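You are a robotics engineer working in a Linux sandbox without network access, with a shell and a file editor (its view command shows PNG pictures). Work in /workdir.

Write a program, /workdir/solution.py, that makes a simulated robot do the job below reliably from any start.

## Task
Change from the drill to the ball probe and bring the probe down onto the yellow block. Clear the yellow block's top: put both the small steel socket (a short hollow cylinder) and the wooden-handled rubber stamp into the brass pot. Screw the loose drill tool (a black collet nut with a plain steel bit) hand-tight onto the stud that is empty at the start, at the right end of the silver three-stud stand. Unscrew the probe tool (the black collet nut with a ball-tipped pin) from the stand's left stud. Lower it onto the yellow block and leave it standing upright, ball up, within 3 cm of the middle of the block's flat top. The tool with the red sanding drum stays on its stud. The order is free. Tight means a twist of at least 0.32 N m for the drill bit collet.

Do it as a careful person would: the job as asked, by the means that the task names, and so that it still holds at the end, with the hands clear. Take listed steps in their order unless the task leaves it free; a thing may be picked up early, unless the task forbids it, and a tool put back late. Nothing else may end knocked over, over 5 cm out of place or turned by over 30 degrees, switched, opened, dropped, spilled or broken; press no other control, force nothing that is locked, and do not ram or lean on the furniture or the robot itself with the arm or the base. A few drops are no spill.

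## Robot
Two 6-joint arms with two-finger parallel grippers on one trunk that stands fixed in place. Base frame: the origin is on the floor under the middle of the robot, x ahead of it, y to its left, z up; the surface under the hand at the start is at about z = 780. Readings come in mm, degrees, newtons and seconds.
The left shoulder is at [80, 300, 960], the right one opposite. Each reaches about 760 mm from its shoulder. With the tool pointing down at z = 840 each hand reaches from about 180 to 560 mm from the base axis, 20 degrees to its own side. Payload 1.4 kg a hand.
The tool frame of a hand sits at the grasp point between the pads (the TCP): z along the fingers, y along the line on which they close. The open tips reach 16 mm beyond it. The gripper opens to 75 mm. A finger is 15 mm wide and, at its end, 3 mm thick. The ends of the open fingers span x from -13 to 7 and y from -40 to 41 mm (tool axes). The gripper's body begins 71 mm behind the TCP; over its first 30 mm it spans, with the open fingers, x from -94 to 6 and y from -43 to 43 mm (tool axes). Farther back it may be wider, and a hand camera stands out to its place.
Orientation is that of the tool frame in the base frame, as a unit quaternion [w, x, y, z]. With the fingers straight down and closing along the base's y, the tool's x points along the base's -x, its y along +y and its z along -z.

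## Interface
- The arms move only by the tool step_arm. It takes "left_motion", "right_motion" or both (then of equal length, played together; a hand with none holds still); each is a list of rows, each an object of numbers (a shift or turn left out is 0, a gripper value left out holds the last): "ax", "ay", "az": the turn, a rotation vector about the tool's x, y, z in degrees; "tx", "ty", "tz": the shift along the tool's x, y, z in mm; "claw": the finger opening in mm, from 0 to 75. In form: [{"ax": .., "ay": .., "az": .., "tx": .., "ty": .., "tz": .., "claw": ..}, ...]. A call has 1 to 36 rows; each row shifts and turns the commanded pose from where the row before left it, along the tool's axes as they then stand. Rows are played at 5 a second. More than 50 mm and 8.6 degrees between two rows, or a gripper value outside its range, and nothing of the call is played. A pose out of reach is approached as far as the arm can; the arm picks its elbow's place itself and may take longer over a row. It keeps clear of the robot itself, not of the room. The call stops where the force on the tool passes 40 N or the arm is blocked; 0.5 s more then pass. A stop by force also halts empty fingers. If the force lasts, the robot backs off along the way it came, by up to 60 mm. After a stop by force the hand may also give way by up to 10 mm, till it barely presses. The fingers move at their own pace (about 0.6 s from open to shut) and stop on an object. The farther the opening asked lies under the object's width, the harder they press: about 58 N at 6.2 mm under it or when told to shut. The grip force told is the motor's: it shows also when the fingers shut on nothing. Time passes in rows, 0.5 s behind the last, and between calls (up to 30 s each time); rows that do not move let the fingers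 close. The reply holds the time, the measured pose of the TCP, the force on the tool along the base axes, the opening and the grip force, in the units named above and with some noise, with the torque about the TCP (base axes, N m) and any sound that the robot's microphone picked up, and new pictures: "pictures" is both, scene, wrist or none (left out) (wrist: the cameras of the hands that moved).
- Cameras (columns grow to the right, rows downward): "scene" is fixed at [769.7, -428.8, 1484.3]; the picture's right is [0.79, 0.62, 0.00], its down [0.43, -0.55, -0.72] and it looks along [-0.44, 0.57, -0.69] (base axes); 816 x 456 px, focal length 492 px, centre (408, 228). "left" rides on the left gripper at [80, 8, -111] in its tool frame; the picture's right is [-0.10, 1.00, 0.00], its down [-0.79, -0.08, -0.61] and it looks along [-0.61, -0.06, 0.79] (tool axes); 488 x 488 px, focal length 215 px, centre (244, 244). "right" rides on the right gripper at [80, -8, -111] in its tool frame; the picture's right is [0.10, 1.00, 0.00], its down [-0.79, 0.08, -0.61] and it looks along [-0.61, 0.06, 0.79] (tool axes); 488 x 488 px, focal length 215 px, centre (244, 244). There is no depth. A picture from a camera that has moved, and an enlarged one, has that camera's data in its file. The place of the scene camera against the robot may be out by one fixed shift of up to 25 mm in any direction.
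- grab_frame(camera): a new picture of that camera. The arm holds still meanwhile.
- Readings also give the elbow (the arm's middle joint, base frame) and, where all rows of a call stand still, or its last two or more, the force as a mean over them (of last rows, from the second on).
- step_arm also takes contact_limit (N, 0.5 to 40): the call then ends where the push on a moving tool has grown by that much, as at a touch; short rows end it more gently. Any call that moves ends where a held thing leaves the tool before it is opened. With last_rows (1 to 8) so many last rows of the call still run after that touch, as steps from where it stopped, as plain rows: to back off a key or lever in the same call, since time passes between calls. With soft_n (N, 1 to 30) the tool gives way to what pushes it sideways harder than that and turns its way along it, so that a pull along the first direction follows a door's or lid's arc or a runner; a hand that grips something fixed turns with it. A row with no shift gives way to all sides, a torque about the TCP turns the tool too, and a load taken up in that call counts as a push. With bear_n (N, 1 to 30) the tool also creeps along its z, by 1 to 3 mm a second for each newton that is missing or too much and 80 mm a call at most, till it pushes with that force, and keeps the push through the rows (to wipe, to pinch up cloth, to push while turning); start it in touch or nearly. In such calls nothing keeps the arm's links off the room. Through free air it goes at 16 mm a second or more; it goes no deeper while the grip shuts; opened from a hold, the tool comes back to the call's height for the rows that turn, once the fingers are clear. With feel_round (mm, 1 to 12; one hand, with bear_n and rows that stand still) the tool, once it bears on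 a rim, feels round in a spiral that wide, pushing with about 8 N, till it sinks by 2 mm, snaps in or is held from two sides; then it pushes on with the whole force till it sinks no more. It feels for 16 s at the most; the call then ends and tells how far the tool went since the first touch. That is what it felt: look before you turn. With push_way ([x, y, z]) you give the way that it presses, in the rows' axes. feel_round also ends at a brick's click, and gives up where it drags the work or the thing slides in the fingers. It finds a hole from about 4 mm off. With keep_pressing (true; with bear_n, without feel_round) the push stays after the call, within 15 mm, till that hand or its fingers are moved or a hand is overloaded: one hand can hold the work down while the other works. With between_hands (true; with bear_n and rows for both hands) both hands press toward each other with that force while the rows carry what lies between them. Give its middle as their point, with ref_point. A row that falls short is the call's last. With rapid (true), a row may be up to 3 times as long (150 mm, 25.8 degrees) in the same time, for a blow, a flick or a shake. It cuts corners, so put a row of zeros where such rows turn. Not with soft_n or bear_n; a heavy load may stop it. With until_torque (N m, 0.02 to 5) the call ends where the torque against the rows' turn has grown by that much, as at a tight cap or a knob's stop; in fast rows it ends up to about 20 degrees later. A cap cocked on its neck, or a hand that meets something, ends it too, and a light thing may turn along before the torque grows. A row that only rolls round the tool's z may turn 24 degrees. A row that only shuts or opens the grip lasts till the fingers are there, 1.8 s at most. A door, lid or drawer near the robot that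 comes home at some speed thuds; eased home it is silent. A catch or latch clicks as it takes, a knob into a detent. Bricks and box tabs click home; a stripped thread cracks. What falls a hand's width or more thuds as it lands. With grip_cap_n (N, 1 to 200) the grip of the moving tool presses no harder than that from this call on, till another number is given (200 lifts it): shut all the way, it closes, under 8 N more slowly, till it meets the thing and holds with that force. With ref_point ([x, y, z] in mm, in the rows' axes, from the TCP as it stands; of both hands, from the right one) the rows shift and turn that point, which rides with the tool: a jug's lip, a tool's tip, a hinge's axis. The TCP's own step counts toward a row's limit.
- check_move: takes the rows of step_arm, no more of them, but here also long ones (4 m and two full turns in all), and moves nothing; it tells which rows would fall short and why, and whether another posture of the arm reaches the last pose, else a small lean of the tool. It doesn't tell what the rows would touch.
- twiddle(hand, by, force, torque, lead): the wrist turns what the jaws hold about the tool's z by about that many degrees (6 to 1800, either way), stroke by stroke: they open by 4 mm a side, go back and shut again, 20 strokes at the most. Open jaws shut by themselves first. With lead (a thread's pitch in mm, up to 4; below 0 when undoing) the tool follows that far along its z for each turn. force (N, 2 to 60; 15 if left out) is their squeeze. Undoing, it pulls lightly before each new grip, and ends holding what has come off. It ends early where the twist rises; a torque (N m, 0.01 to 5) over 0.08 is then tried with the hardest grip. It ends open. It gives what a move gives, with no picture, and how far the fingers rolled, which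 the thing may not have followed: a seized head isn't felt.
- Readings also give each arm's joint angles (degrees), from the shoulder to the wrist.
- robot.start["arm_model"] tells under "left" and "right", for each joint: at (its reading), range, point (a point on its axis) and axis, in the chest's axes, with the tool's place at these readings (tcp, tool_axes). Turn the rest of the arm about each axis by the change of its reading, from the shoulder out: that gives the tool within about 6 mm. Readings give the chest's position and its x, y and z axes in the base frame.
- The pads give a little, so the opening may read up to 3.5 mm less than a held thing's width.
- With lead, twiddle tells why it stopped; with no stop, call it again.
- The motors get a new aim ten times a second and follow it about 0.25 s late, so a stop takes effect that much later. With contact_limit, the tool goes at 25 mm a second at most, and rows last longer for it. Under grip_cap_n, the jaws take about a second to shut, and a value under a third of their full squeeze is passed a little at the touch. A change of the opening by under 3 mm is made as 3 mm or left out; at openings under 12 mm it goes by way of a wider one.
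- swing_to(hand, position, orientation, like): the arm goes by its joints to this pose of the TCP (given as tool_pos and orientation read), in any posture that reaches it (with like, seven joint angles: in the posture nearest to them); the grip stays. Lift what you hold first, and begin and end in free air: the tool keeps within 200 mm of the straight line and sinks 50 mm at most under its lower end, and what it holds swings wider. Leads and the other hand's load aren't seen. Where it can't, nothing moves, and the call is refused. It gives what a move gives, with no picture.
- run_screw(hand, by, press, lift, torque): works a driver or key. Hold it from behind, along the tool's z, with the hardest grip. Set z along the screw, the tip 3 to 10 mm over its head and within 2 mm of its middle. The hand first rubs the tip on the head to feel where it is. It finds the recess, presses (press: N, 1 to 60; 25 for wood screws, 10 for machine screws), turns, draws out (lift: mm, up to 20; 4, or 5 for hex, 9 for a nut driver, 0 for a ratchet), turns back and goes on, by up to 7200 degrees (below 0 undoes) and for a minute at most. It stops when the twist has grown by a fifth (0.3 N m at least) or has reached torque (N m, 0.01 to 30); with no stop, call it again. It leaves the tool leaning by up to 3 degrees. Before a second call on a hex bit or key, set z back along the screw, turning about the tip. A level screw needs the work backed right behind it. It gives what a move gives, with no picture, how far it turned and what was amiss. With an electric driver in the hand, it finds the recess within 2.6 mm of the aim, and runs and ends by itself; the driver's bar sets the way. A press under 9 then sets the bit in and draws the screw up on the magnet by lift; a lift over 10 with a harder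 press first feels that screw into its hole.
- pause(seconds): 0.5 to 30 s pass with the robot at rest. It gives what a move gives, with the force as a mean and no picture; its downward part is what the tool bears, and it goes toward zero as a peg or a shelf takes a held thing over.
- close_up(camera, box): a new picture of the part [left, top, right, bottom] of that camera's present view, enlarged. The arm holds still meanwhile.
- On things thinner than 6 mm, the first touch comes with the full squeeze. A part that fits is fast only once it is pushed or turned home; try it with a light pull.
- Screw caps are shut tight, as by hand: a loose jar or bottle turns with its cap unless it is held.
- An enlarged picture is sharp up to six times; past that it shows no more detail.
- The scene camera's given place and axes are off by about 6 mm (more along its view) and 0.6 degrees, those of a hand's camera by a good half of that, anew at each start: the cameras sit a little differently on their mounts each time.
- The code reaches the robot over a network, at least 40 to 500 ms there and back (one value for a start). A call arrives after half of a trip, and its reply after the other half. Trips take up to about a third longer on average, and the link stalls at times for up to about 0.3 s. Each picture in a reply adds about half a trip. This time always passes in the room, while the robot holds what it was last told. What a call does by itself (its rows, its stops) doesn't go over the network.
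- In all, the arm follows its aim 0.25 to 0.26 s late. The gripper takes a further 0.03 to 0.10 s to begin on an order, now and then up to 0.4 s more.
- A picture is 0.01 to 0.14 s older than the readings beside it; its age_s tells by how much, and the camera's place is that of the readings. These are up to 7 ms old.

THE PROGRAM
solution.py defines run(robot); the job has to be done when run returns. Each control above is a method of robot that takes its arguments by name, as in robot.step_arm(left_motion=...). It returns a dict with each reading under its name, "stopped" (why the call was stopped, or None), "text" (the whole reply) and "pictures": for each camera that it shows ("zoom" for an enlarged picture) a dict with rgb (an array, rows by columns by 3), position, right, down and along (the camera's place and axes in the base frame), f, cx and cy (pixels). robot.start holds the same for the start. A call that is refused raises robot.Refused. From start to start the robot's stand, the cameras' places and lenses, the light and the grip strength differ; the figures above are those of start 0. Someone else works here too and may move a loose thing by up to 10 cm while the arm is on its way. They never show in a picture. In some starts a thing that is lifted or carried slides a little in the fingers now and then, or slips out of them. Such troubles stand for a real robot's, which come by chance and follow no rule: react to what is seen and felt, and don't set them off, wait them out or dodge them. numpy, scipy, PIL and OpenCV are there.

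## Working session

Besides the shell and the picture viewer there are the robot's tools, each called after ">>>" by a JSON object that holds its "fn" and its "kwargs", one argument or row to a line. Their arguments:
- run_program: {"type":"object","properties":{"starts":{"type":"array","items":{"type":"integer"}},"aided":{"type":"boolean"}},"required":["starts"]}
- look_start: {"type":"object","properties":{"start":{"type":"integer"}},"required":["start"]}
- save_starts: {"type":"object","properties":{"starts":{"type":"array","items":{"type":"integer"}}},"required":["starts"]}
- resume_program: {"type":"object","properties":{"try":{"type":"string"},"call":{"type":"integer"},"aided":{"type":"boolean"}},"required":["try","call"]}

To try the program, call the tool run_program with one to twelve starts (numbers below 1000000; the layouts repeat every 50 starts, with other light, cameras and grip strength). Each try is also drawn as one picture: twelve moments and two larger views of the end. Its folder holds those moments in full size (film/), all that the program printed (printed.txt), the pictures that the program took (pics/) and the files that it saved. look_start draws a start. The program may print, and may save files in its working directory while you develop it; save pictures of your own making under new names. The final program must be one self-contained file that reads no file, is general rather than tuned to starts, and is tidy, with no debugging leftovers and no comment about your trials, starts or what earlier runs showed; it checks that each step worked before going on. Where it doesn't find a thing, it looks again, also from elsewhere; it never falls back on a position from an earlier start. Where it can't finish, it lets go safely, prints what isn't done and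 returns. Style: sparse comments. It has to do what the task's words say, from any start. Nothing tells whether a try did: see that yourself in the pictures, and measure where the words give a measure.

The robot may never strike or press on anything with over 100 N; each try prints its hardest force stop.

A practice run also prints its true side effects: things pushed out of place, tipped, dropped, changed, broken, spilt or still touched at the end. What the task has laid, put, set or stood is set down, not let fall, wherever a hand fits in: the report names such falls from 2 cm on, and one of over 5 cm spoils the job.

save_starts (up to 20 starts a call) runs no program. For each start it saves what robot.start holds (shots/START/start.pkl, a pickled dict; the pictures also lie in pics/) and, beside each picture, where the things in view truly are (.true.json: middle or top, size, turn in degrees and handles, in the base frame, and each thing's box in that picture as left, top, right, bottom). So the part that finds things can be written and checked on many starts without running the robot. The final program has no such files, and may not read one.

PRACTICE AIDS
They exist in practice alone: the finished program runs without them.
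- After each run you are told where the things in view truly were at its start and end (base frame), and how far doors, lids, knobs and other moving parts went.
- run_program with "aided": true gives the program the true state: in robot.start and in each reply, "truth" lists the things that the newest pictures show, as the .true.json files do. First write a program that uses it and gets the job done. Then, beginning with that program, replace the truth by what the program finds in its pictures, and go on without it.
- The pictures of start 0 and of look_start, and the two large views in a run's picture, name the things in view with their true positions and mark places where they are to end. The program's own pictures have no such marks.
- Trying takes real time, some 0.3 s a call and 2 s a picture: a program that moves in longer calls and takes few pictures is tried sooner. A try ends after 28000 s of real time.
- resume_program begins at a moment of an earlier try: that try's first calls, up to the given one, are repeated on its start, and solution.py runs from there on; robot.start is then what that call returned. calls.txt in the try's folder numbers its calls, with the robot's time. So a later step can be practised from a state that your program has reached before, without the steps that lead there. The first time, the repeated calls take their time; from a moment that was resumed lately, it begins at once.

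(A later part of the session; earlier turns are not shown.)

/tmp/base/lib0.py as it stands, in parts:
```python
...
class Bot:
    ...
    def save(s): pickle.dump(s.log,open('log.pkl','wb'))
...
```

View /workdir/runs/050_start401/film.png

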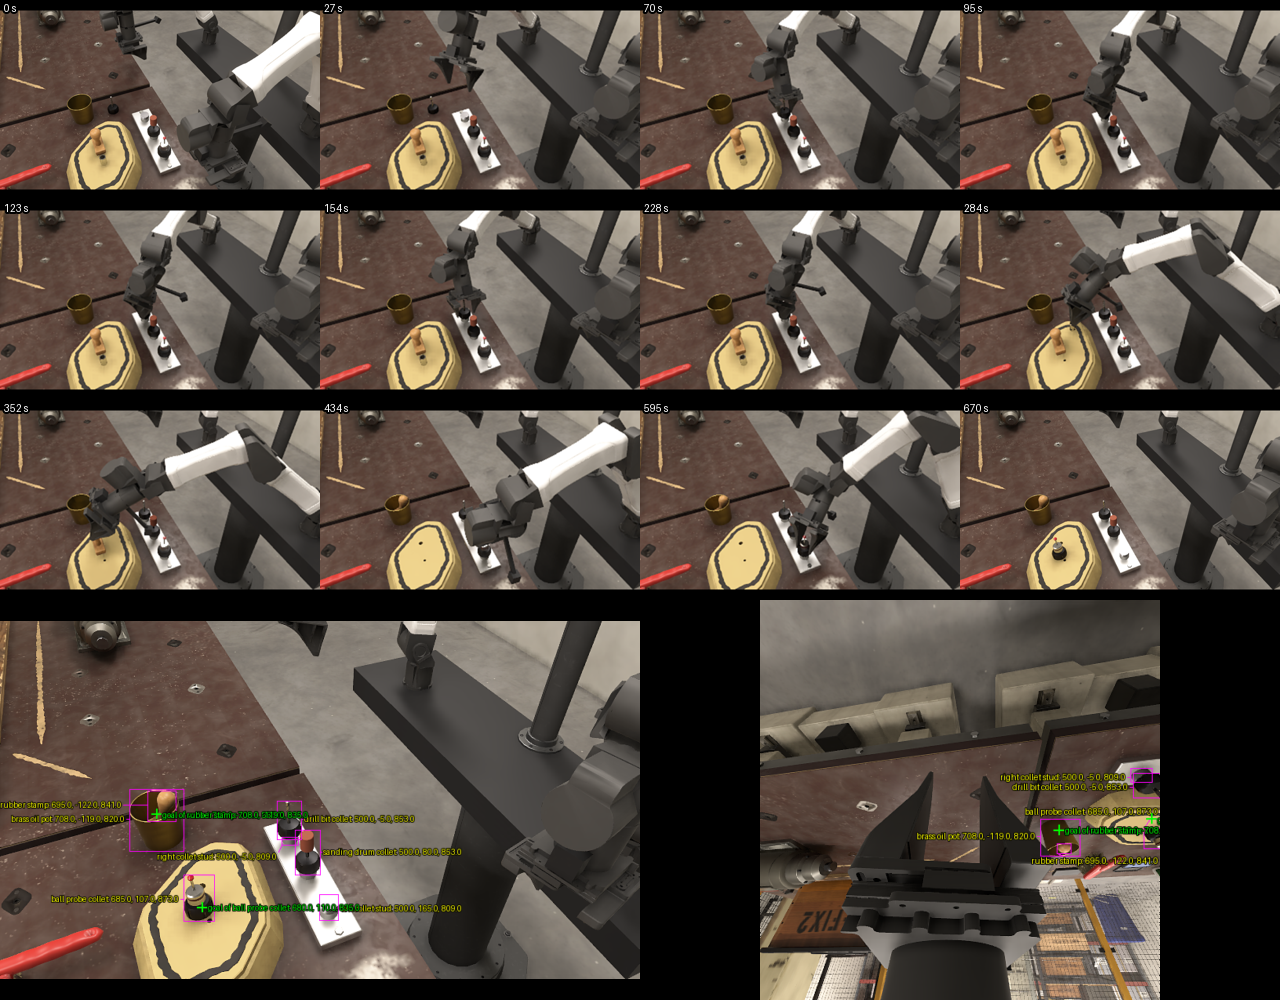

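>>> {"fn": "run_program", "kwargs": {
  "starts": [70310,70316,70322,70328,70334,512035,512041,512046,903015,903021,903027,903033]
}}

```text
start 70310: the program ran to its end; ended at 665 s after 354 calls; force stops 0; side effects: none; picture: runs/051_start70310/film.png
truly, at the start (base frame, mm): socket middle [580.0, 144.0, 852.0], turned -90.0 degrees; brass oil pot middle [600.0, -120.0, 820.0], turned -90.0 degrees; rubber stamp middle [580.0, 78.0, 872.0], turned -90.0 degrees; right collet stud middle [400.0, -5.0, 809.0], turned -90.0 degrees; left collet stud middle [400.0, 165.0, 809.0], turned -90.0 degrees; ball probe collet middle [400.0, 165.0, 853.0], turned -90.0 degrees; yellow block top top [580.0, 110.0, 835.0], turned 0.0 degrees; sanding block middle [380.0, 480.0, 795.0], turned -80.0 degrees; sanding drum collet middle [400.0, 80.0, 853.0], turned -90.0 degrees; drill bit collet middle [490.0, -110.0, 817.0], turned -90.0 degrees; small yellow block middle [578.0, 110.0, 813.0], turned 0.0 degrees; sponge middle [380.0, 630.0, 796.0]; index card middle [510.0, 640.0, 781.0], turned -95.0 degrees; molded cover middle [680.0, 570.0, 797.0], turned -86.0 degrees
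truly, at the end (base frame, mm): socket middle [611.0, -115.0, 798.0], turned -126.0 degrees; brass oil pot middle [604.0, -120.0, 820.0], turned -89.0 degrees; rubber stamp middle [603.0, -121.0, 851.0], turned -108.0 degrees; right collet stud middle [400.0, -5.0, 809.0], turned -90.0 degrees; left collet stud middle [400.0, 165.0, 809.0], turned -90.0 degrees; ball probe collet middle [581.0, 109.0, 873.0], turned -75.0 degrees; yellow block top top [580.0, 110.0, 835.0], turned 0.0 degrees; sanding block middle [380.0, 480.0, 795.0], turned -80.0 degrees; sanding drum collet middle [400.0, 80.0, 853.0], turned -90.0 degrees; sponge middle [380.0, 630.0, 796.0]; drill bit collet middle [400.0, -5.0, 853.0], turned -19.0 degrees; small yellow block middle [578.0, 110.0, 813.0], turned 0.0 degrees

start 70316: the program ran to its end; ended at 680 s after 444 calls; force stops 0; side effects: none; picture: runs/051_start70316/film.png
truly, at the start (base frame, mm): socket middle [680.0, 144.0, 852.0], turned -90.0 degrees; brass oil pot middle [700.0, -120.0, 820.0], turned -90.0 degrees; rubber stamp middle [680.0, 78.0, 872.0], turned -90.0 degrees; right collet stud middle [500.0, -5.0, 809.0], turned -90.0 degrees; left collet stud middle [500.0, 165.0, 809.0], turned -90.0 degrees; ball probe collet middle [500.0, 165.0, 853.0], turned -90.0 degrees; yellow block top top [680.0, 110.0, 835.0], turned 0.0 degrees; sanding block middle [480.0, 480.0, 795.0], turned -80.0 degrees; sanding drum collet middle [500.0, 80.0, 853.0], turned -90.0 degrees; drill bit collet middle [590.0, -110.0, 817.0], turned -90.0 degrees; small yellow block middle [678.0, 110.0, 813.0], turned 0.0 degrees; index card middle [610.0, 640.0, 781.0], turned -95.0 degrees
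truly, at the end (base frame, mm): socket middle [705.0, -111.0, 792.0], turned -98.0 degrees; brass oil pot middle [709.0, -119.0, 820.0], turned -89.0 degrees; rubber stamp middle [709.0, -120.0, 844.0], turned -132.0 degrees; right collet stud middle [500.0, -5.0, 809.0], turned -90.0 degrees; left collet stud middle [500.0, 165.0, 809.0], turned -90.0 degrees; ball probe collet middle [690.0, 109.0, 873.0], turned -90.0 degrees; yellow block top top [680.0, 110.0, 835.0], turned 0.0 degrees; sanding drum collet middle [500.0, 80.0, 853.0], turned -90.0 degrees; drill bit collet middle [500.0, -5.0, 853.0], turned -14.0 degrees

start 70322: the program ran to its end; ended at 597 s after 392 calls; force stops 0; side effects: none; picture: runs/051_start70322/film.png
truly, at the start (base frame, mm): socket middle [630.0, 94.0, 852.0], turned -90.0 degrees; brass oil pot middle [650.0, -170.0, 820.0], turned -90.0 degrees; rubber stamp middle [630.0, 28.0, 872.0], turned -90.0 degrees; right collet stud middle [450.0, -55.0, 809.0], turned -90.0 degrees; left collet stud middle [450.0, 115.0, 809.0], turned -90.0 degrees; ball probe collet middle [450.0, 115.0, 853.0], turned -90.0 degrees; yellow block top top [630.0, 60.0, 835.0], turned 0.0 degrees; sanding block middle [430.0, 430.0, 795.0], turned -80.0 degrees; drill bit collet middle [540.0, -160.0, 817.0], turned -90.0 degrees; sanding drum collet middle [450.0, 30.0, 853.0], turned -90.0 degrees; sponge middle [430.0, 580.0, 796.0]; small yellow block middle [628.0, 60.0, 813.0], turned 0.0 degrees; index card middle [560.0, 590.0, 781.0], turned -95.0 degrees; molded cover middle [730.0, 520.0, 797.0], turned -86.0 degrees
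truly, at the end (base frame, mm): socket middle [663.0, -154.0, 792.0], turned -155.0 degrees; brass oil pot middle [662.0, -170.0, 820.0], turned -91.0 degrees; rubber stamp middle [661.0, -170.0, 845.0], turned -106.0 degrees; right collet stud middle [450.0, -55.0, 809.0], turned -90.0 degrees; left collet stud middle [450.0, 115.0, 809.0], turned -90.0 degrees; ball probe collet middle [631.0, 58.0, 873.0], turned -106.0 degrees; yellow block top top [630.0, 60.0, 835.0], turned 0.0 degrees; sanding block middle [430.0, 430.0, 795.0], turned -80.0 degrees; sponge middle [430.0, 580.0, 796.0]; drill bit collet middle [450.0, -55.0, 853.0], turned -19.0 degrees; sanding drum collet middle [450.0, 30.0, 853.0], turned -90.0 degrees; index card middle [560.0, 590.0, 781.0], turned -95.0 degrees

start 70328: the program ran to its end; ended at 611 s after 376 calls; force stops 0; side effects: none; picture: runs/051_start70328/film.png
truly, at the start (base frame, mm): socket middle [630.0, 194.0, 852.0], turned -90.0 degrees; brass oil pot middle [650.0, -70.0, 820.0], turned -90.0 degrees; rubber stamp middle [630.0, 128.0, 872.0], turned -90.0 degrees; right collet stud middle [450.0, 45.0, 809.0], turned -90.0 degrees; left collet stud middle [450.0, 215.0, 809.0], turned -90.0 degrees; ball probe collet middle [450.0, 215.0, 853.0], turned -90.0 degrees; yellow block top top [630.0, 160.0, 835.0], turned 0.0 degrees; sanding drum collet middle [450.0, 130.0, 853.0], turned -90.0 degrees; sanding block middle [430.0, 530.0, 795.0], turned -80.0 degrees; small yellow block middle [628.0, 160.0, 813.0], turned 0.0 degrees; drill bit collet middle [540.0, -60.0, 817.0], turned -90.0 degrees
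truly, at the end (base frame, mm): socket middle [674.0, -65.0, 798.0], turned -141.0 degrees; brass oil pot middle [655.0, -71.0, 820.0], turned -88.0 degrees; rubber stamp middle [643.0, -73.0, 843.0], turned -103.0 degrees; right collet stud middle [450.0, 45.0, 809.0], turned -90.0 degrees; left collet stud middle [450.0, 215.0, 809.0], turned -90.0 degrees; ball probe collet middle [636.0, 159.0, 873.0], turned -81.0 degrees; yellow block top top [630.0, 160.0, 835.0], turned 0.0 degrees; sanding block middle [430.0, 530.0, 795.0], turned -80.0 degrees; sanding drum collet middle [450.0, 130.0, 853.0], turned -90.0 degrees; drill bit collet middle [450.0, 45.0, 853.0], turned -13.0 degrees; small yellow block middle [628.0, 160.0, 813.0], turned 0.0 degrees

start 70334: the program ran to its end; ended at 576 s after 367 calls; force stops 0; side effects: none; picture: runs/051_start70334/film.png
truly, at the start (base frame, mm): socket middle [630.0, 144.0, 852.0], turned -90.0 degrees; brass oil pot middle [650.0, -120.0, 820.0], turned -90.0 degrees; rubber stamp middle [630.0, 78.0, 872.0], turned -90.0 degrees; right collet stud middle [450.0, -5.0, 809.0], turned -90.0 degrees; left collet stud middle [450.0, 165.0, 809.0], turned -90.0 degrees; ball probe collet middle [450.0, 165.0, 853.0], turned -90.0 degrees; yellow block top top [630.0, 110.0, 835.0], turned 0.0 degrees; sanding block middle [430.0, 480.0, 795.0], turned -80.0 degrees; sanding drum collet middle [450.0, 80.0, 853.0], turned -90.0 degrees; drill bit collet middle [540.0, -110.0, 817.0], turned -90.0 degrees; small yellow block middle [628.0, 110.0, 813.0], turned 0.0 degrees; sponge middle [430.0, 630.0, 796.0]; index card middle [560.0, 640.0, 781.0], turned -95.0 degrees; molded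 cover middle [730.0, 570.0, 797.0], turned -86.0 degrees
truly, at the end (base frame, mm): socket middle [677.0, -114.0, 798.0], turned -129.0 degrees; brass oil pot middle [655.0, -119.0, 820.0], turned -90.0 degrees; rubber stamp middle [643.0, -123.0, 842.0], turned -104.0 degrees; right collet stud middle [450.0, -5.0, 809.0], turned -90.0 degrees; left collet stud middle [450.0, 165.0, 809.0], turned -90.0 degrees; ball probe collet middle [636.0, 110.0, 873.0], turned -108.0 degrees; yellow block top top [630.0, 110.0, 835.0], turned 0.0 degrees; sanding block middle [430.0, 480.0, 795.0], turned -80.0 degrees; sponge middle [430.0, 630.0, 796.0]; sanding drum collet middle [450.0, 80.0, 853.0], turned -90.0 degrees; drill bit collet middle [450.0, -5.0, 853.0], turned -17.0 degrees

start 512035: the program ran to its end; ended at 628 s after 406 calls; force stops 0; side effects: none; picture: runs/051_start512035/film.png
truly, at the start (base frame, mm): socket middle [680.0, 144.0, 852.0], turned -90.0 degrees; brass oil pot middle [700.0, -120.0, 820.0], turned -90.0 degrees; rubber stamp middle [680.0, 78.0, 872.0], turned -90.0 degrees; right collet stud middle [500.0, -5.0, 809.0], turned -90.0 degrees; left collet stud middle [500.0, 165.0, 809.0], turned -90.0 degrees; ball probe collet middle [500.0, 165.0, 853.0], turned -90.0 degrees; yellow block top top [680.0, 110.0, 835.0], turned 0.0 degrees; sanding block middle [480.0, 480.0, 795.0], turned -80.0 degrees; sanding drum collet middle [500.0, 80.0, 853.0], turned -90.0 degrees; drill bit collet middle [590.0, -110.0, 817.0], turned -90.0 degrees; small yellow block middle [678.0, 110.0, 813.0], turned 0.0 degrees; sponge middle [480.0, 630.0, 796.0]; index card middle [610.0, 640.0, 781.0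], turned -95.0 degrees
truly, at the end (base frame, mm): socket middle [723.0, -121.0, 798.0], turned -50.0 degrees; brass oil pot middle [704.0, -124.0, 820.0], turned -87.0 degrees; rubber stamp middle [690.0, -126.0, 844.0], turned -134.0 degrees; right collet stud middle [500.0, -5.0, 809.0], turned -90.0 degrees; left collet stud middle [500.0, 165.0, 809.0], turned -90.0 degrees; ball probe collet middle [689.0, 108.0, 873.0], turned -127.0 degrees; yellow block top top [680.0, 110.0, 835.0], turned 0.0 degrees; sanding block middle [480.0, 480.0, 795.0], turned -80.0 degrees; sanding drum collet middle [500.0, 80.0, 853.0], turned -90.0 degrees; sponge middle [480.0, 630.0, 796.0]; drill bit collet middle [500.0, -5.0, 853.0], turned -6.0 degrees

start 512041: the program ran to its end; ended at 585 s after 371 calls; force stops 0; side effects: none; picture: runs/051_start512041/film.png
truly, at the start (base frame, mm): socket middle [630.0, 194.0, 852.0], turned -90.0 degrees; brass oil pot middle [650.0, -70.0, 820.0], turned -90.0 degrees; rubber stamp middle [630.0, 128.0, 872.0], turned -90.0 degrees; right collet stud middle [450.0, 45.0, 809.0], turned -90.0 degrees; left collet stud middle [450.0, 215.0, 809.0], turned -90.0 degrees; ball probe collet middle [450.0, 215.0, 853.0], turned -90.0 degrees; yellow block top top [630.0, 160.0, 835.0], turned 0.0 degrees; sanding drum collet middle [450.0, 130.0, 853.0], turned -90.0 degrees; sanding block middle [430.0, 530.0, 795.0], turned -80.0 degrees; small yellow block middle [628.0, 160.0, 813.0], turned 0.0 degrees; drill bit collet middle [540.0, -60.0, 817.0], turned -90.0 degrees; index card middle [560.0, 690.0, 781.0], turned -95.0 degrees
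truly, at the end (base frame, mm): socket middle [680.0, -61.0, 798.0], turned -139.0 degrees; brass oil pot middle [658.0, -66.0, 820.0], turned -90.0 degrees; rubber stamp middle [651.0, -66.0, 847.0], turned -104.0 degrees; right collet stud middle [450.0, 45.0, 809.0], turned -90.0 degrees; left collet stud middle [450.0, 215.0, 809.0], turned -90.0 degrees; ball probe collet middle [636.0, 159.0, 873.0], turned -109.0 degrees; yellow block top top [630.0, 160.0, 835.0], turned 0.0 degrees; sanding block middle [430.0, 530.0, 795.0], turned -80.0 degrees; sanding drum collet middle [450.0, 130.0, 853.0], turned -90.0 degrees; drill bit collet middle [450.0, 45.0, 853.0], turned -14.0 degrees; sponge middle [430.0, 680.0, 796.0]; small yellow block middle [628.0, 160.0, 813.0], turned 0.0 degrees

start 512046: the program ran to its end; ended at 621 s after 403 calls; force stops 0; side effects: none; picture: runs/051_start512046/film.png
truly, at the start (base frame, mm): socket middle [630.0, 144.0, 852.0], turned -90.0 degrees; brass oil pot middle [650.0, -120.0, 820.0], turned -90.0 degrees; rubber stamp middle [630.0, 78.0, 872.0], turned -90.0 degrees; right collet stud middle [450.0, -5.0, 809.0], turned -90.0 degrees; left collet stud middle [450.0, 165.0, 809.0], turned -90.0 degrees; ball probe collet middle [450.0, 165.0, 853.0], turned -90.0 degrees; yellow block top top [630.0, 110.0, 835.0], turned 0.0 degrees; sanding block middle [430.0, 480.0, 795.0], turned -80.0 degrees; sanding drum collet middle [450.0, 80.0, 853.0], turned -90.0 degrees; drill bit collet middle [540.0, -110.0, 817.0], turned -90.0 degrees; small yellow block middle [628.0, 110.0, 813.0], turned 0.0 degrees; sponge middle [430.0, 630.0, 796.0]; index card middle [560.0, 640.0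, 781.0], turned -95.0 degrees; molded cover middle [730.0, 570.0, 797.0], turned -86.0 degrees
truly, at the end (base frame, mm): socket middle [677.0, -115.0, 798.0], turned -127.0 degrees; brass oil pot middle [653.0, -122.0, 820.0], turned -89.0 degrees; rubber stamp middle [641.0, -125.0, 841.0], turned -106.0 degrees; right collet stud middle [450.0, -5.0, 809.0], turned -90.0 degrees; left collet stud middle [450.0, 165.0, 809.0], turned -90.0 degrees; ball probe collet middle [637.0, 110.0, 873.0], turned -77.0 degrees; yellow block top top [630.0, 110.0, 835.0], turned 0.0 degrees; sanding block middle [430.0, 480.0, 795.0], turned -80.0 degrees; sanding drum collet middle [450.0, 80.0, 853.0], turned -90.0 degrees; sponge middle [430.0, 630.0, 796.0]; drill bit collet middle [450.0, -5.0, 853.0], turned -21.0 degrees; index card middle [560.0, 640.0, 781.0], turned -95.0 degrees; small yellow block middle [628.0, 110.0, 813.0], turned 0.0 degrees

start 903015: the program ran to its end; ended at 541 s after 339 calls; force stops 0; side effects: none; picture: runs/051_start903015/film.png
truly, at the start (base frame, mm): socket middle [580.0, 144.0, 852.0], turned -90.0 degrees; brass oil pot middle [600.0, -120.0, 820.0], turned -90.0 degrees; rubber stamp middle [580.0, 78.0, 872.0], turned -90.0 degrees; right collet stud middle [400.0, -5.0, 809.0], turned -90.0 degrees; left collet stud middle [400.0, 165.0, 809.0], turned -90.0 degrees; ball probe collet middle [400.0, 165.0, 853.0], turned -90.0 degrees; sanding block middle [380.0, 480.0, 795.0], turned -80.0 degrees; sanding drum collet middle [400.0, 80.0, 853.0], turned -90.0 degrees; drill bit collet middle [490.0, -110.0, 817.0], turned -90.0 degrees; small yellow block middle [578.0, 110.0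, 813.0], turned 0.0 degrees; sponge middle [380.0, 630.0, 796.0]; index card middle [510.0, 640.0, 781.0], turned -95.0 degrees; molded cover middle [680.0, 570.0, 797.0], turned -86.0 degrees; scrap tin middle [800.0, 350.0, 818.0], turned -90.0 degrees
truly, at the end (base frame, mm): socket middle [620.0, -116.0, 798.0], turned -86.0 degrees; brass oil pot middle [611.0, -121.0, 820.0], turned -84.0 degrees; rubber stamp middle [606.0, -121.0, 851.0], turned -107.0 degrees; right collet stud middle [400.0, -5.0, 809.0], turned -90.0 degrees; left collet stud middle [400.0, 165.0, 809.0], turned -90.0 degrees; ball probe collet middle [578.0, 109.0, 873.0], turned -84.0 degrees; yellow block top top [580.0, 110.0, 835.0], turned 0.0 degrees; sanding block middle [380.0, 480.0, 795.0], turned -80.0 degrees; sanding drum collet middle [400.0, 80.0, 853.0], turned -90.0 degrees; sponge middle [380.0, 630.0, 796.0]; drill bit collet middle [400.0, -5.0, 853.0], turned -18.0 degrees; index card middle [510.0, 640.0, 781.0], turned -95.0 degrees; small yellow block middle [578.0, 110.0, 813.0], turned 0.0 degrees

start 903021: the program ran to its end; ended at 776 s after 425 calls; force stops 0; side effects: none; picture: runs/051_start903021/film.png
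truly, at the start (base frame, mm): socket middle [680.0, 144.0, 852.0], turned -90.0 degrees; brass oil pot middle [700.0, -120.0, 820.0], turned -90.0 degrees; rubber stamp middle [680.0, 78.0, 872.0], turned -90.0 degrees; right collet stud middle [500.0, -5.0, 809.0], turned -90.0 degrees; left collet stud middle [500.0, 165.0, 809.0], turned -90.0 degrees; ball probe collet middle [500.0, 165.0, 853.0], turned -90.0 degrees; yellow block top top [680.0, 110.0, 835.0], turned 0.0 degrees; sanding block middle [480.0, 480.0, 795.0], turned -80.0 degrees; sanding drum collet middle [500.0, 80.0, 853.0], turned -90.0 degrees; drill bit collet middle [590.0, -110.0, 817.0], turned -90.0 degrees; small yellow block middle [678.0, 110.0, 813.0], turned 0.0 degrees; sponge middle [480.0, 630.0, 796.0]; index card middle [610.0, 640.0, 781.0], turned -95.0 degrees
truly, at the end (base frame, mm): socket middle [725.0, -114.0, 798.0], turned -108.0 degrees; brass oil pot middle [703.0, -122.0, 820.0], turned -89.0 degrees; rubber stamp middle [690.0, -126.0, 842.0], turned -133.0 degrees; right collet stud middle [500.0, -5.0, 809.0], turned -90.0 degrees; left collet stud middle [500.0, 165.0, 809.0], turned -90.0 degrees; ball probe collet middle [692.0, 107.0, 873.0], turned -122.0 degrees; yellow block top top [680.0, 110.0, 835.0], turned 0.0 degrees; sanding block middle [480.0, 480.0, 795.0], turned -80.0 degrees; sponge middle [480.0, 630.0, 796.0]; sanding drum collet middle [500.0, 80.0, 853.0], turned -90.0 degrees; drill bit collet middle [500.0, -5.0, 853.0], turned -19.0 degrees

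start 903027: the program ran to its end; ended at 661 s after 393 calls; force stops 0; side effects: none; picture: runs/051_start903027/film.png
truly, at the start (base frame, mm): socket middle [630.0, 94.0, 852.0], turned -90.0 degrees; brass oil pot middle [650.0, -170.0, 820.0], turned -90.0 degrees; rubber stamp middle [630.0, 28.0, 872.0], turned -90.0 degrees; right collet stud middle [450.0, -55.0, 809.0], turned -90.0 degrees; left collet stud middle [450.0, 115.0, 809.0], turned -90.0 degrees; ball probe collet middle [450.0, 115.0, 853.0], turned -90.0 degrees; yellow block top top [630.0, 60.0, 835.0], turned 0.0 degrees; sanding block middle [430.0, 430.0, 795.0], turned -80.0 degrees; drill bit collet middle [540.0, -160.0, 817.0], turned -90.0 degrees; sanding drum collet middle [450.0, 30.0, 853.0], turned -90.0 degrees; sponge middle [430.0, 580.0, 796.0]; small yellow block middle [628.0, 60.0, 813.0], turned 0.0 degrees; index card middle [560.0, 590.0, 781.0], turned -95.0 degrees; molded cover middle [730.0, 520.0, 797.0], turned -86.0 degrees
truly, at the end (base frame, mm): socket middle [646.0, -158.0, 793.0], turned -151.0 degrees; brass oil pot middle [658.0, -170.0, 820.0], turned -91.0 degrees; rubber stamp middle [656.0, -170.0, 845.0], turned -107.0 degrees; right collet stud middle [450.0, -55.0, 809.0], turned -90.0 degrees; left collet stud middle [450.0, 115.0, 809.0], turned -90.0 degrees; ball probe collet middle [634.0, 60.0, 873.0], turned -34.0 degrees; yellow block top top [630.0, 60.0, 835.0], turned 0.0 degrees; sanding block middle [430.0, 430.0, 795.0], turned -80.0 degrees; drill bit collet middle [450.0, -55.0, 853.0], turned -14.0 degrees; sanding drum collet middle [450.0, 30.0, 853.0], turned -90.0 degrees

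start 903033: the program ran to its end; ended at 714 s after 419 calls; force stops 0; side effects: none; picture: runs/051_start903033/film.png
truly, at the start (base frame, mm): socket middle [630.0, 194.0, 852.0], turned -90.0 degrees; brass oil pot middle [650.0, -70.0, 820.0], turned -90.0 degrees; rubber stamp middle [630.0, 128.0, 872.0], turned -90.0 degrees; right collet stud middle [450.0, 45.0, 809.0], turned -90.0 degrees; left collet stud middle [450.0, 215.0, 809.0], turned -90.0 degrees; ball probe collet middle [450.0, 215.0, 853.0], turned -90.0 degrees; yellow block top top [630.0, 160.0, 835.0], turned 0.0 degrees; sanding drum collet middle [450.0, 130.0, 853.0], turned -90.0 degrees; sanding block middle [430.0, 530.0, 795.0], turned -80.0 degrees; small yellow block middle [628.0, 160.0, 813.0], turned 0.0 degrees; drill bit collet middle [540.0, -60.0, 817.0], turned -90.0 degrees; index card middle [560.0, 690.0, 781.0], turned -95.0 degrees
truly, at the end (base frame, mm): socket middle [666.0, -69.0, 798.0], turned -147.0 degrees; brass oil pot middle [658.0, -69.0, 820.0], turned -89.0 degrees; rubber stamp middle [651.0, -69.0, 850.0], turned -105.0 degrees; right collet stud middle [450.0, 45.0, 809.0], turned -90.0 degrees; left collet stud middle [450.0, 215.0, 809.0], turned -90.0 degrees; ball probe collet middle [634.0, 159.0, 873.0], turned -78.0 degrees; yellow block top top [630.0, 160.0, 835.0], turned 0.0 degrees; sanding block middle [430.0, 530.0, 795.0], turned -80.0 degrees; sanding drum collet middle [450.0, 130.0, 853.0], turned -90.0 degrees; drill bit collet middle [450.0, 45.0, 853.0], turned -19.0 degrees; sponge middle [430.0, 680.0, 796.0]; small yellow block middle [628.0, 160.0, 813.0], turned 0.0 degrees
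```

```bash
cd /workdir; for d in runs/051_*; do echo "$d: $(wc -c < $d/printed.txt) bytes: $(head -c 300 $d/printed.txt)"; done; cmp solution.py runs/051_start903033/solution.py && echo "same file"
python - <<'E'
import glob
from PIL import Image
fs=sorted(glob.glob('/workdir/runs/051_*/film.png'))
W,H=400,300
m=Image.new('RGB',(W*4,H*3))
for i,f in enumerate(fs):
    im=Image.open(f).convert('RGB').crop((40,700,440,1000))
    m.paste(im,((i%4)*W,(i//4)*H)); print(i,f)
m.save('/workdir/pics/ends_051.png')
E
```

```text
runs/051_start512035: 0 bytes: 
runs/051_start512041: 0 bytes: 
runs/051_start512046: 0 bytes: 
runs/051_start70310: 0 bytes: 
runs/051_start70316: 0 bytes: 
runs/051_start70322: 0 bytes: 
runs/051_start70328: 0 bytes: 
runs/051_start70334: 0 bytes: 
runs/051_start903015: 0 bytes: 
runs/051_start903021: 0 bytes: 
runs/051_start903027: 0 bytes: 
runs/051_start903033: 0 bytes: 
same file
0 /workdir/runs/051_start512035/film.png
1 /workdir/runs/051_start512041/film.png
2 /workdir/runs/051_start512046/film.png
3 /workdir/runs/051_start70310/film.png
4 /workdir/runs/051_start70316/film.png
5 /workdir/runs/051_start70322/film.png
6 /workdir/runs/051_start70328/film.png
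7 /workdir/runs/051_start70334/film.png
8 /workdir/runs/051_start903015/film.png
9 /workdir/runs/051_start903021/film.png
10 /workdir/runs/051_start903027/film.png
11 /workdir/runs/051_start903033/film.png
```

View /workdir/pics/ends_051.png

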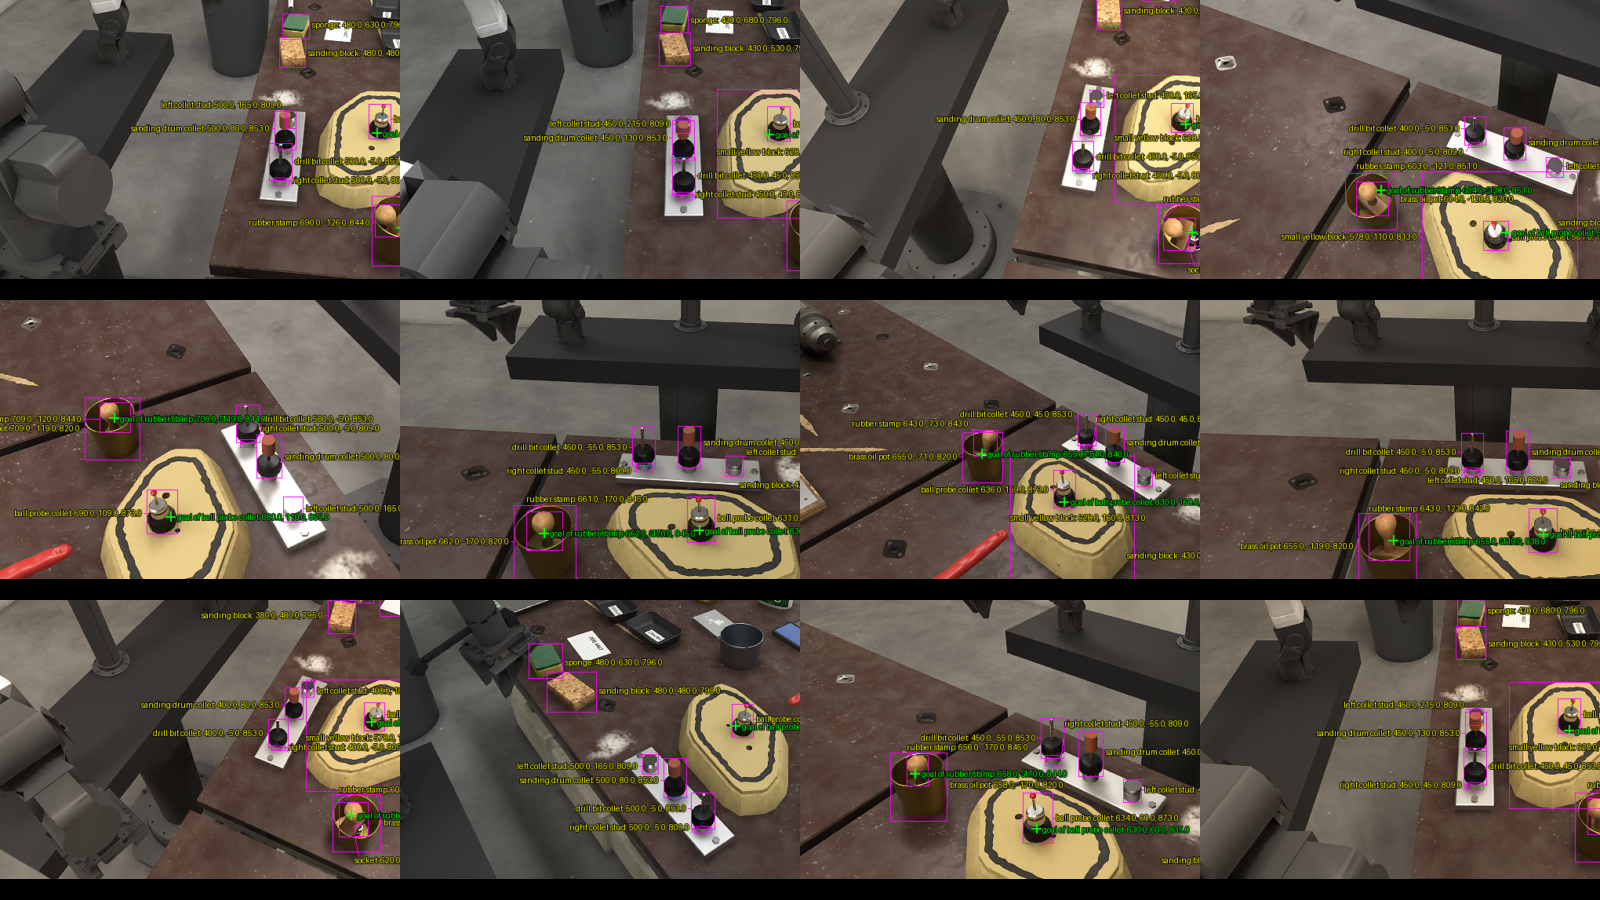

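View /workdir/runs/051_start903021/film.png

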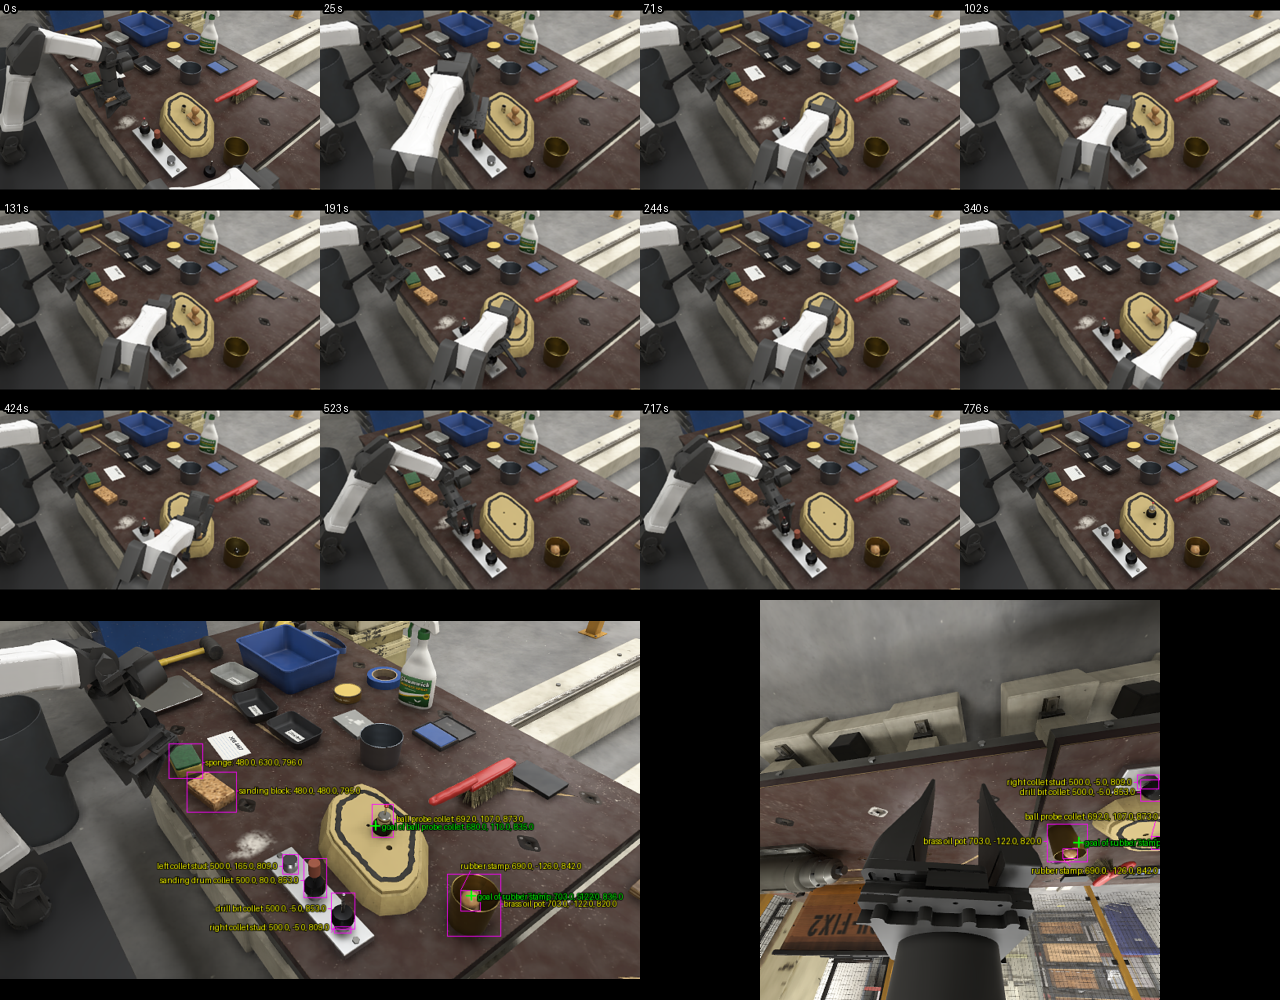

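```bash
cd /workdir; for d in runs/050_* runs/051_*; do echo "$d $(awk '{print $4}' $d/calls.txt | sort | uniq -c | awk '{printf "%s:%s ",$2,$1}') $(awk 'NF>4' $d/calls.txt | wc -l)"; done; sed -n '/^def run/,$p' solution.py
```

```text
runs/050_start350 close_up:43 grab_frame:5 pause:4 step_arm:304  0
runs/050_start351 close_up:53 grab_frame:5 pause:6 step_arm:357  0
runs/050_start352 close_up:57 grab_frame:5 pause:4 step_arm:316  0
runs/050_start353 close_up:52 grab_frame:7 pause:6 step_arm:345  0
runs/050_start354 close_up:48 grab_frame:6 pause:1 step_arm:314  0
runs/050_start385 close_up:56 grab_frame:5 pause:4 step_arm:337  0
runs/050_start386 close_up:43 grab_frame:6 pause:6 step_arm:292  0
runs/050_start387 close_up:52 grab_frame:5 pause:6 step_arm:319  0
runs/050_start388 close_up:51 grab_frame:6 pause:5 step_arm:324  0
runs/050_start389 close_up:59 grab_frame:5 pause:6 step_arm:345  0
runs/050_start397 close_up:50 grab_frame:5 pause:2 step_arm:315  0
runs/050_start401 close_up:57 grab_frame:5 pause:6 step_arm:340  0
runs/051_start512035 close_up:57 grab_frame:5 pause:1 step_arm:343  0
runs/051_start512041 close_up:45 grab_frame:5 pause:3 step_arm:318  0
runs/051_start512046 close_up:58 grab_frame:6 pause:5 step_arm:334  0
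runs/051_start70310 close_up:44 grab_frame:6 pause:5 step_arm:299  0
runs/051_start70316 close_up:89 grab_frame:5 pause:8 step_arm:342  0
runs/051_start70322 close_up:75 grab_frame:6 pause:2 step_arm:309  0
runs/051_start70328 close_up:47 grab_frame:5 pause:3 step_arm:321  0
runs/051_start70334 close_up:51 grab_frame:5 pause:4 step_arm:307  0
runs/051_start903015 close_up:40 grab_frame:6 pause:1 step_arm:292  0
runs/051_start903021 close_up:58 grab_frame:5 pause:6 step_arm:356  0
runs/051_start903027 close_up:70 grab_frame:5 pause:4 step_arm:314  0
runs/051_start903033 close_up:66 grab_frame:5 pause:4 step_arm:344  0
def run(robot):
    job = Job(robot)
    steps = {"screw the drill tool onto the right stud": [job.mount_drill],
             "put the socket into the pot": [job.put_in_pot, job.socket],
             "put the stamp into the pot": [job.put_in_pot, job.stamp],
             "stand the probe tool on the block": [job.move_probe]}
    unready, troubles = job.attempt(job.take_stock), {}
    # The second round takes up only what is left undone.
    for close in job.review, job.park:
        for name, step in steps.items():
            troubles[name] = unready or job.attempt(*step)
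            job.attempt(job.let_go)
        job.attempt(close)
    for name, trouble in troubles.items():
        if trouble:
            print(f"Not done: {name} ({trouble}).")
```

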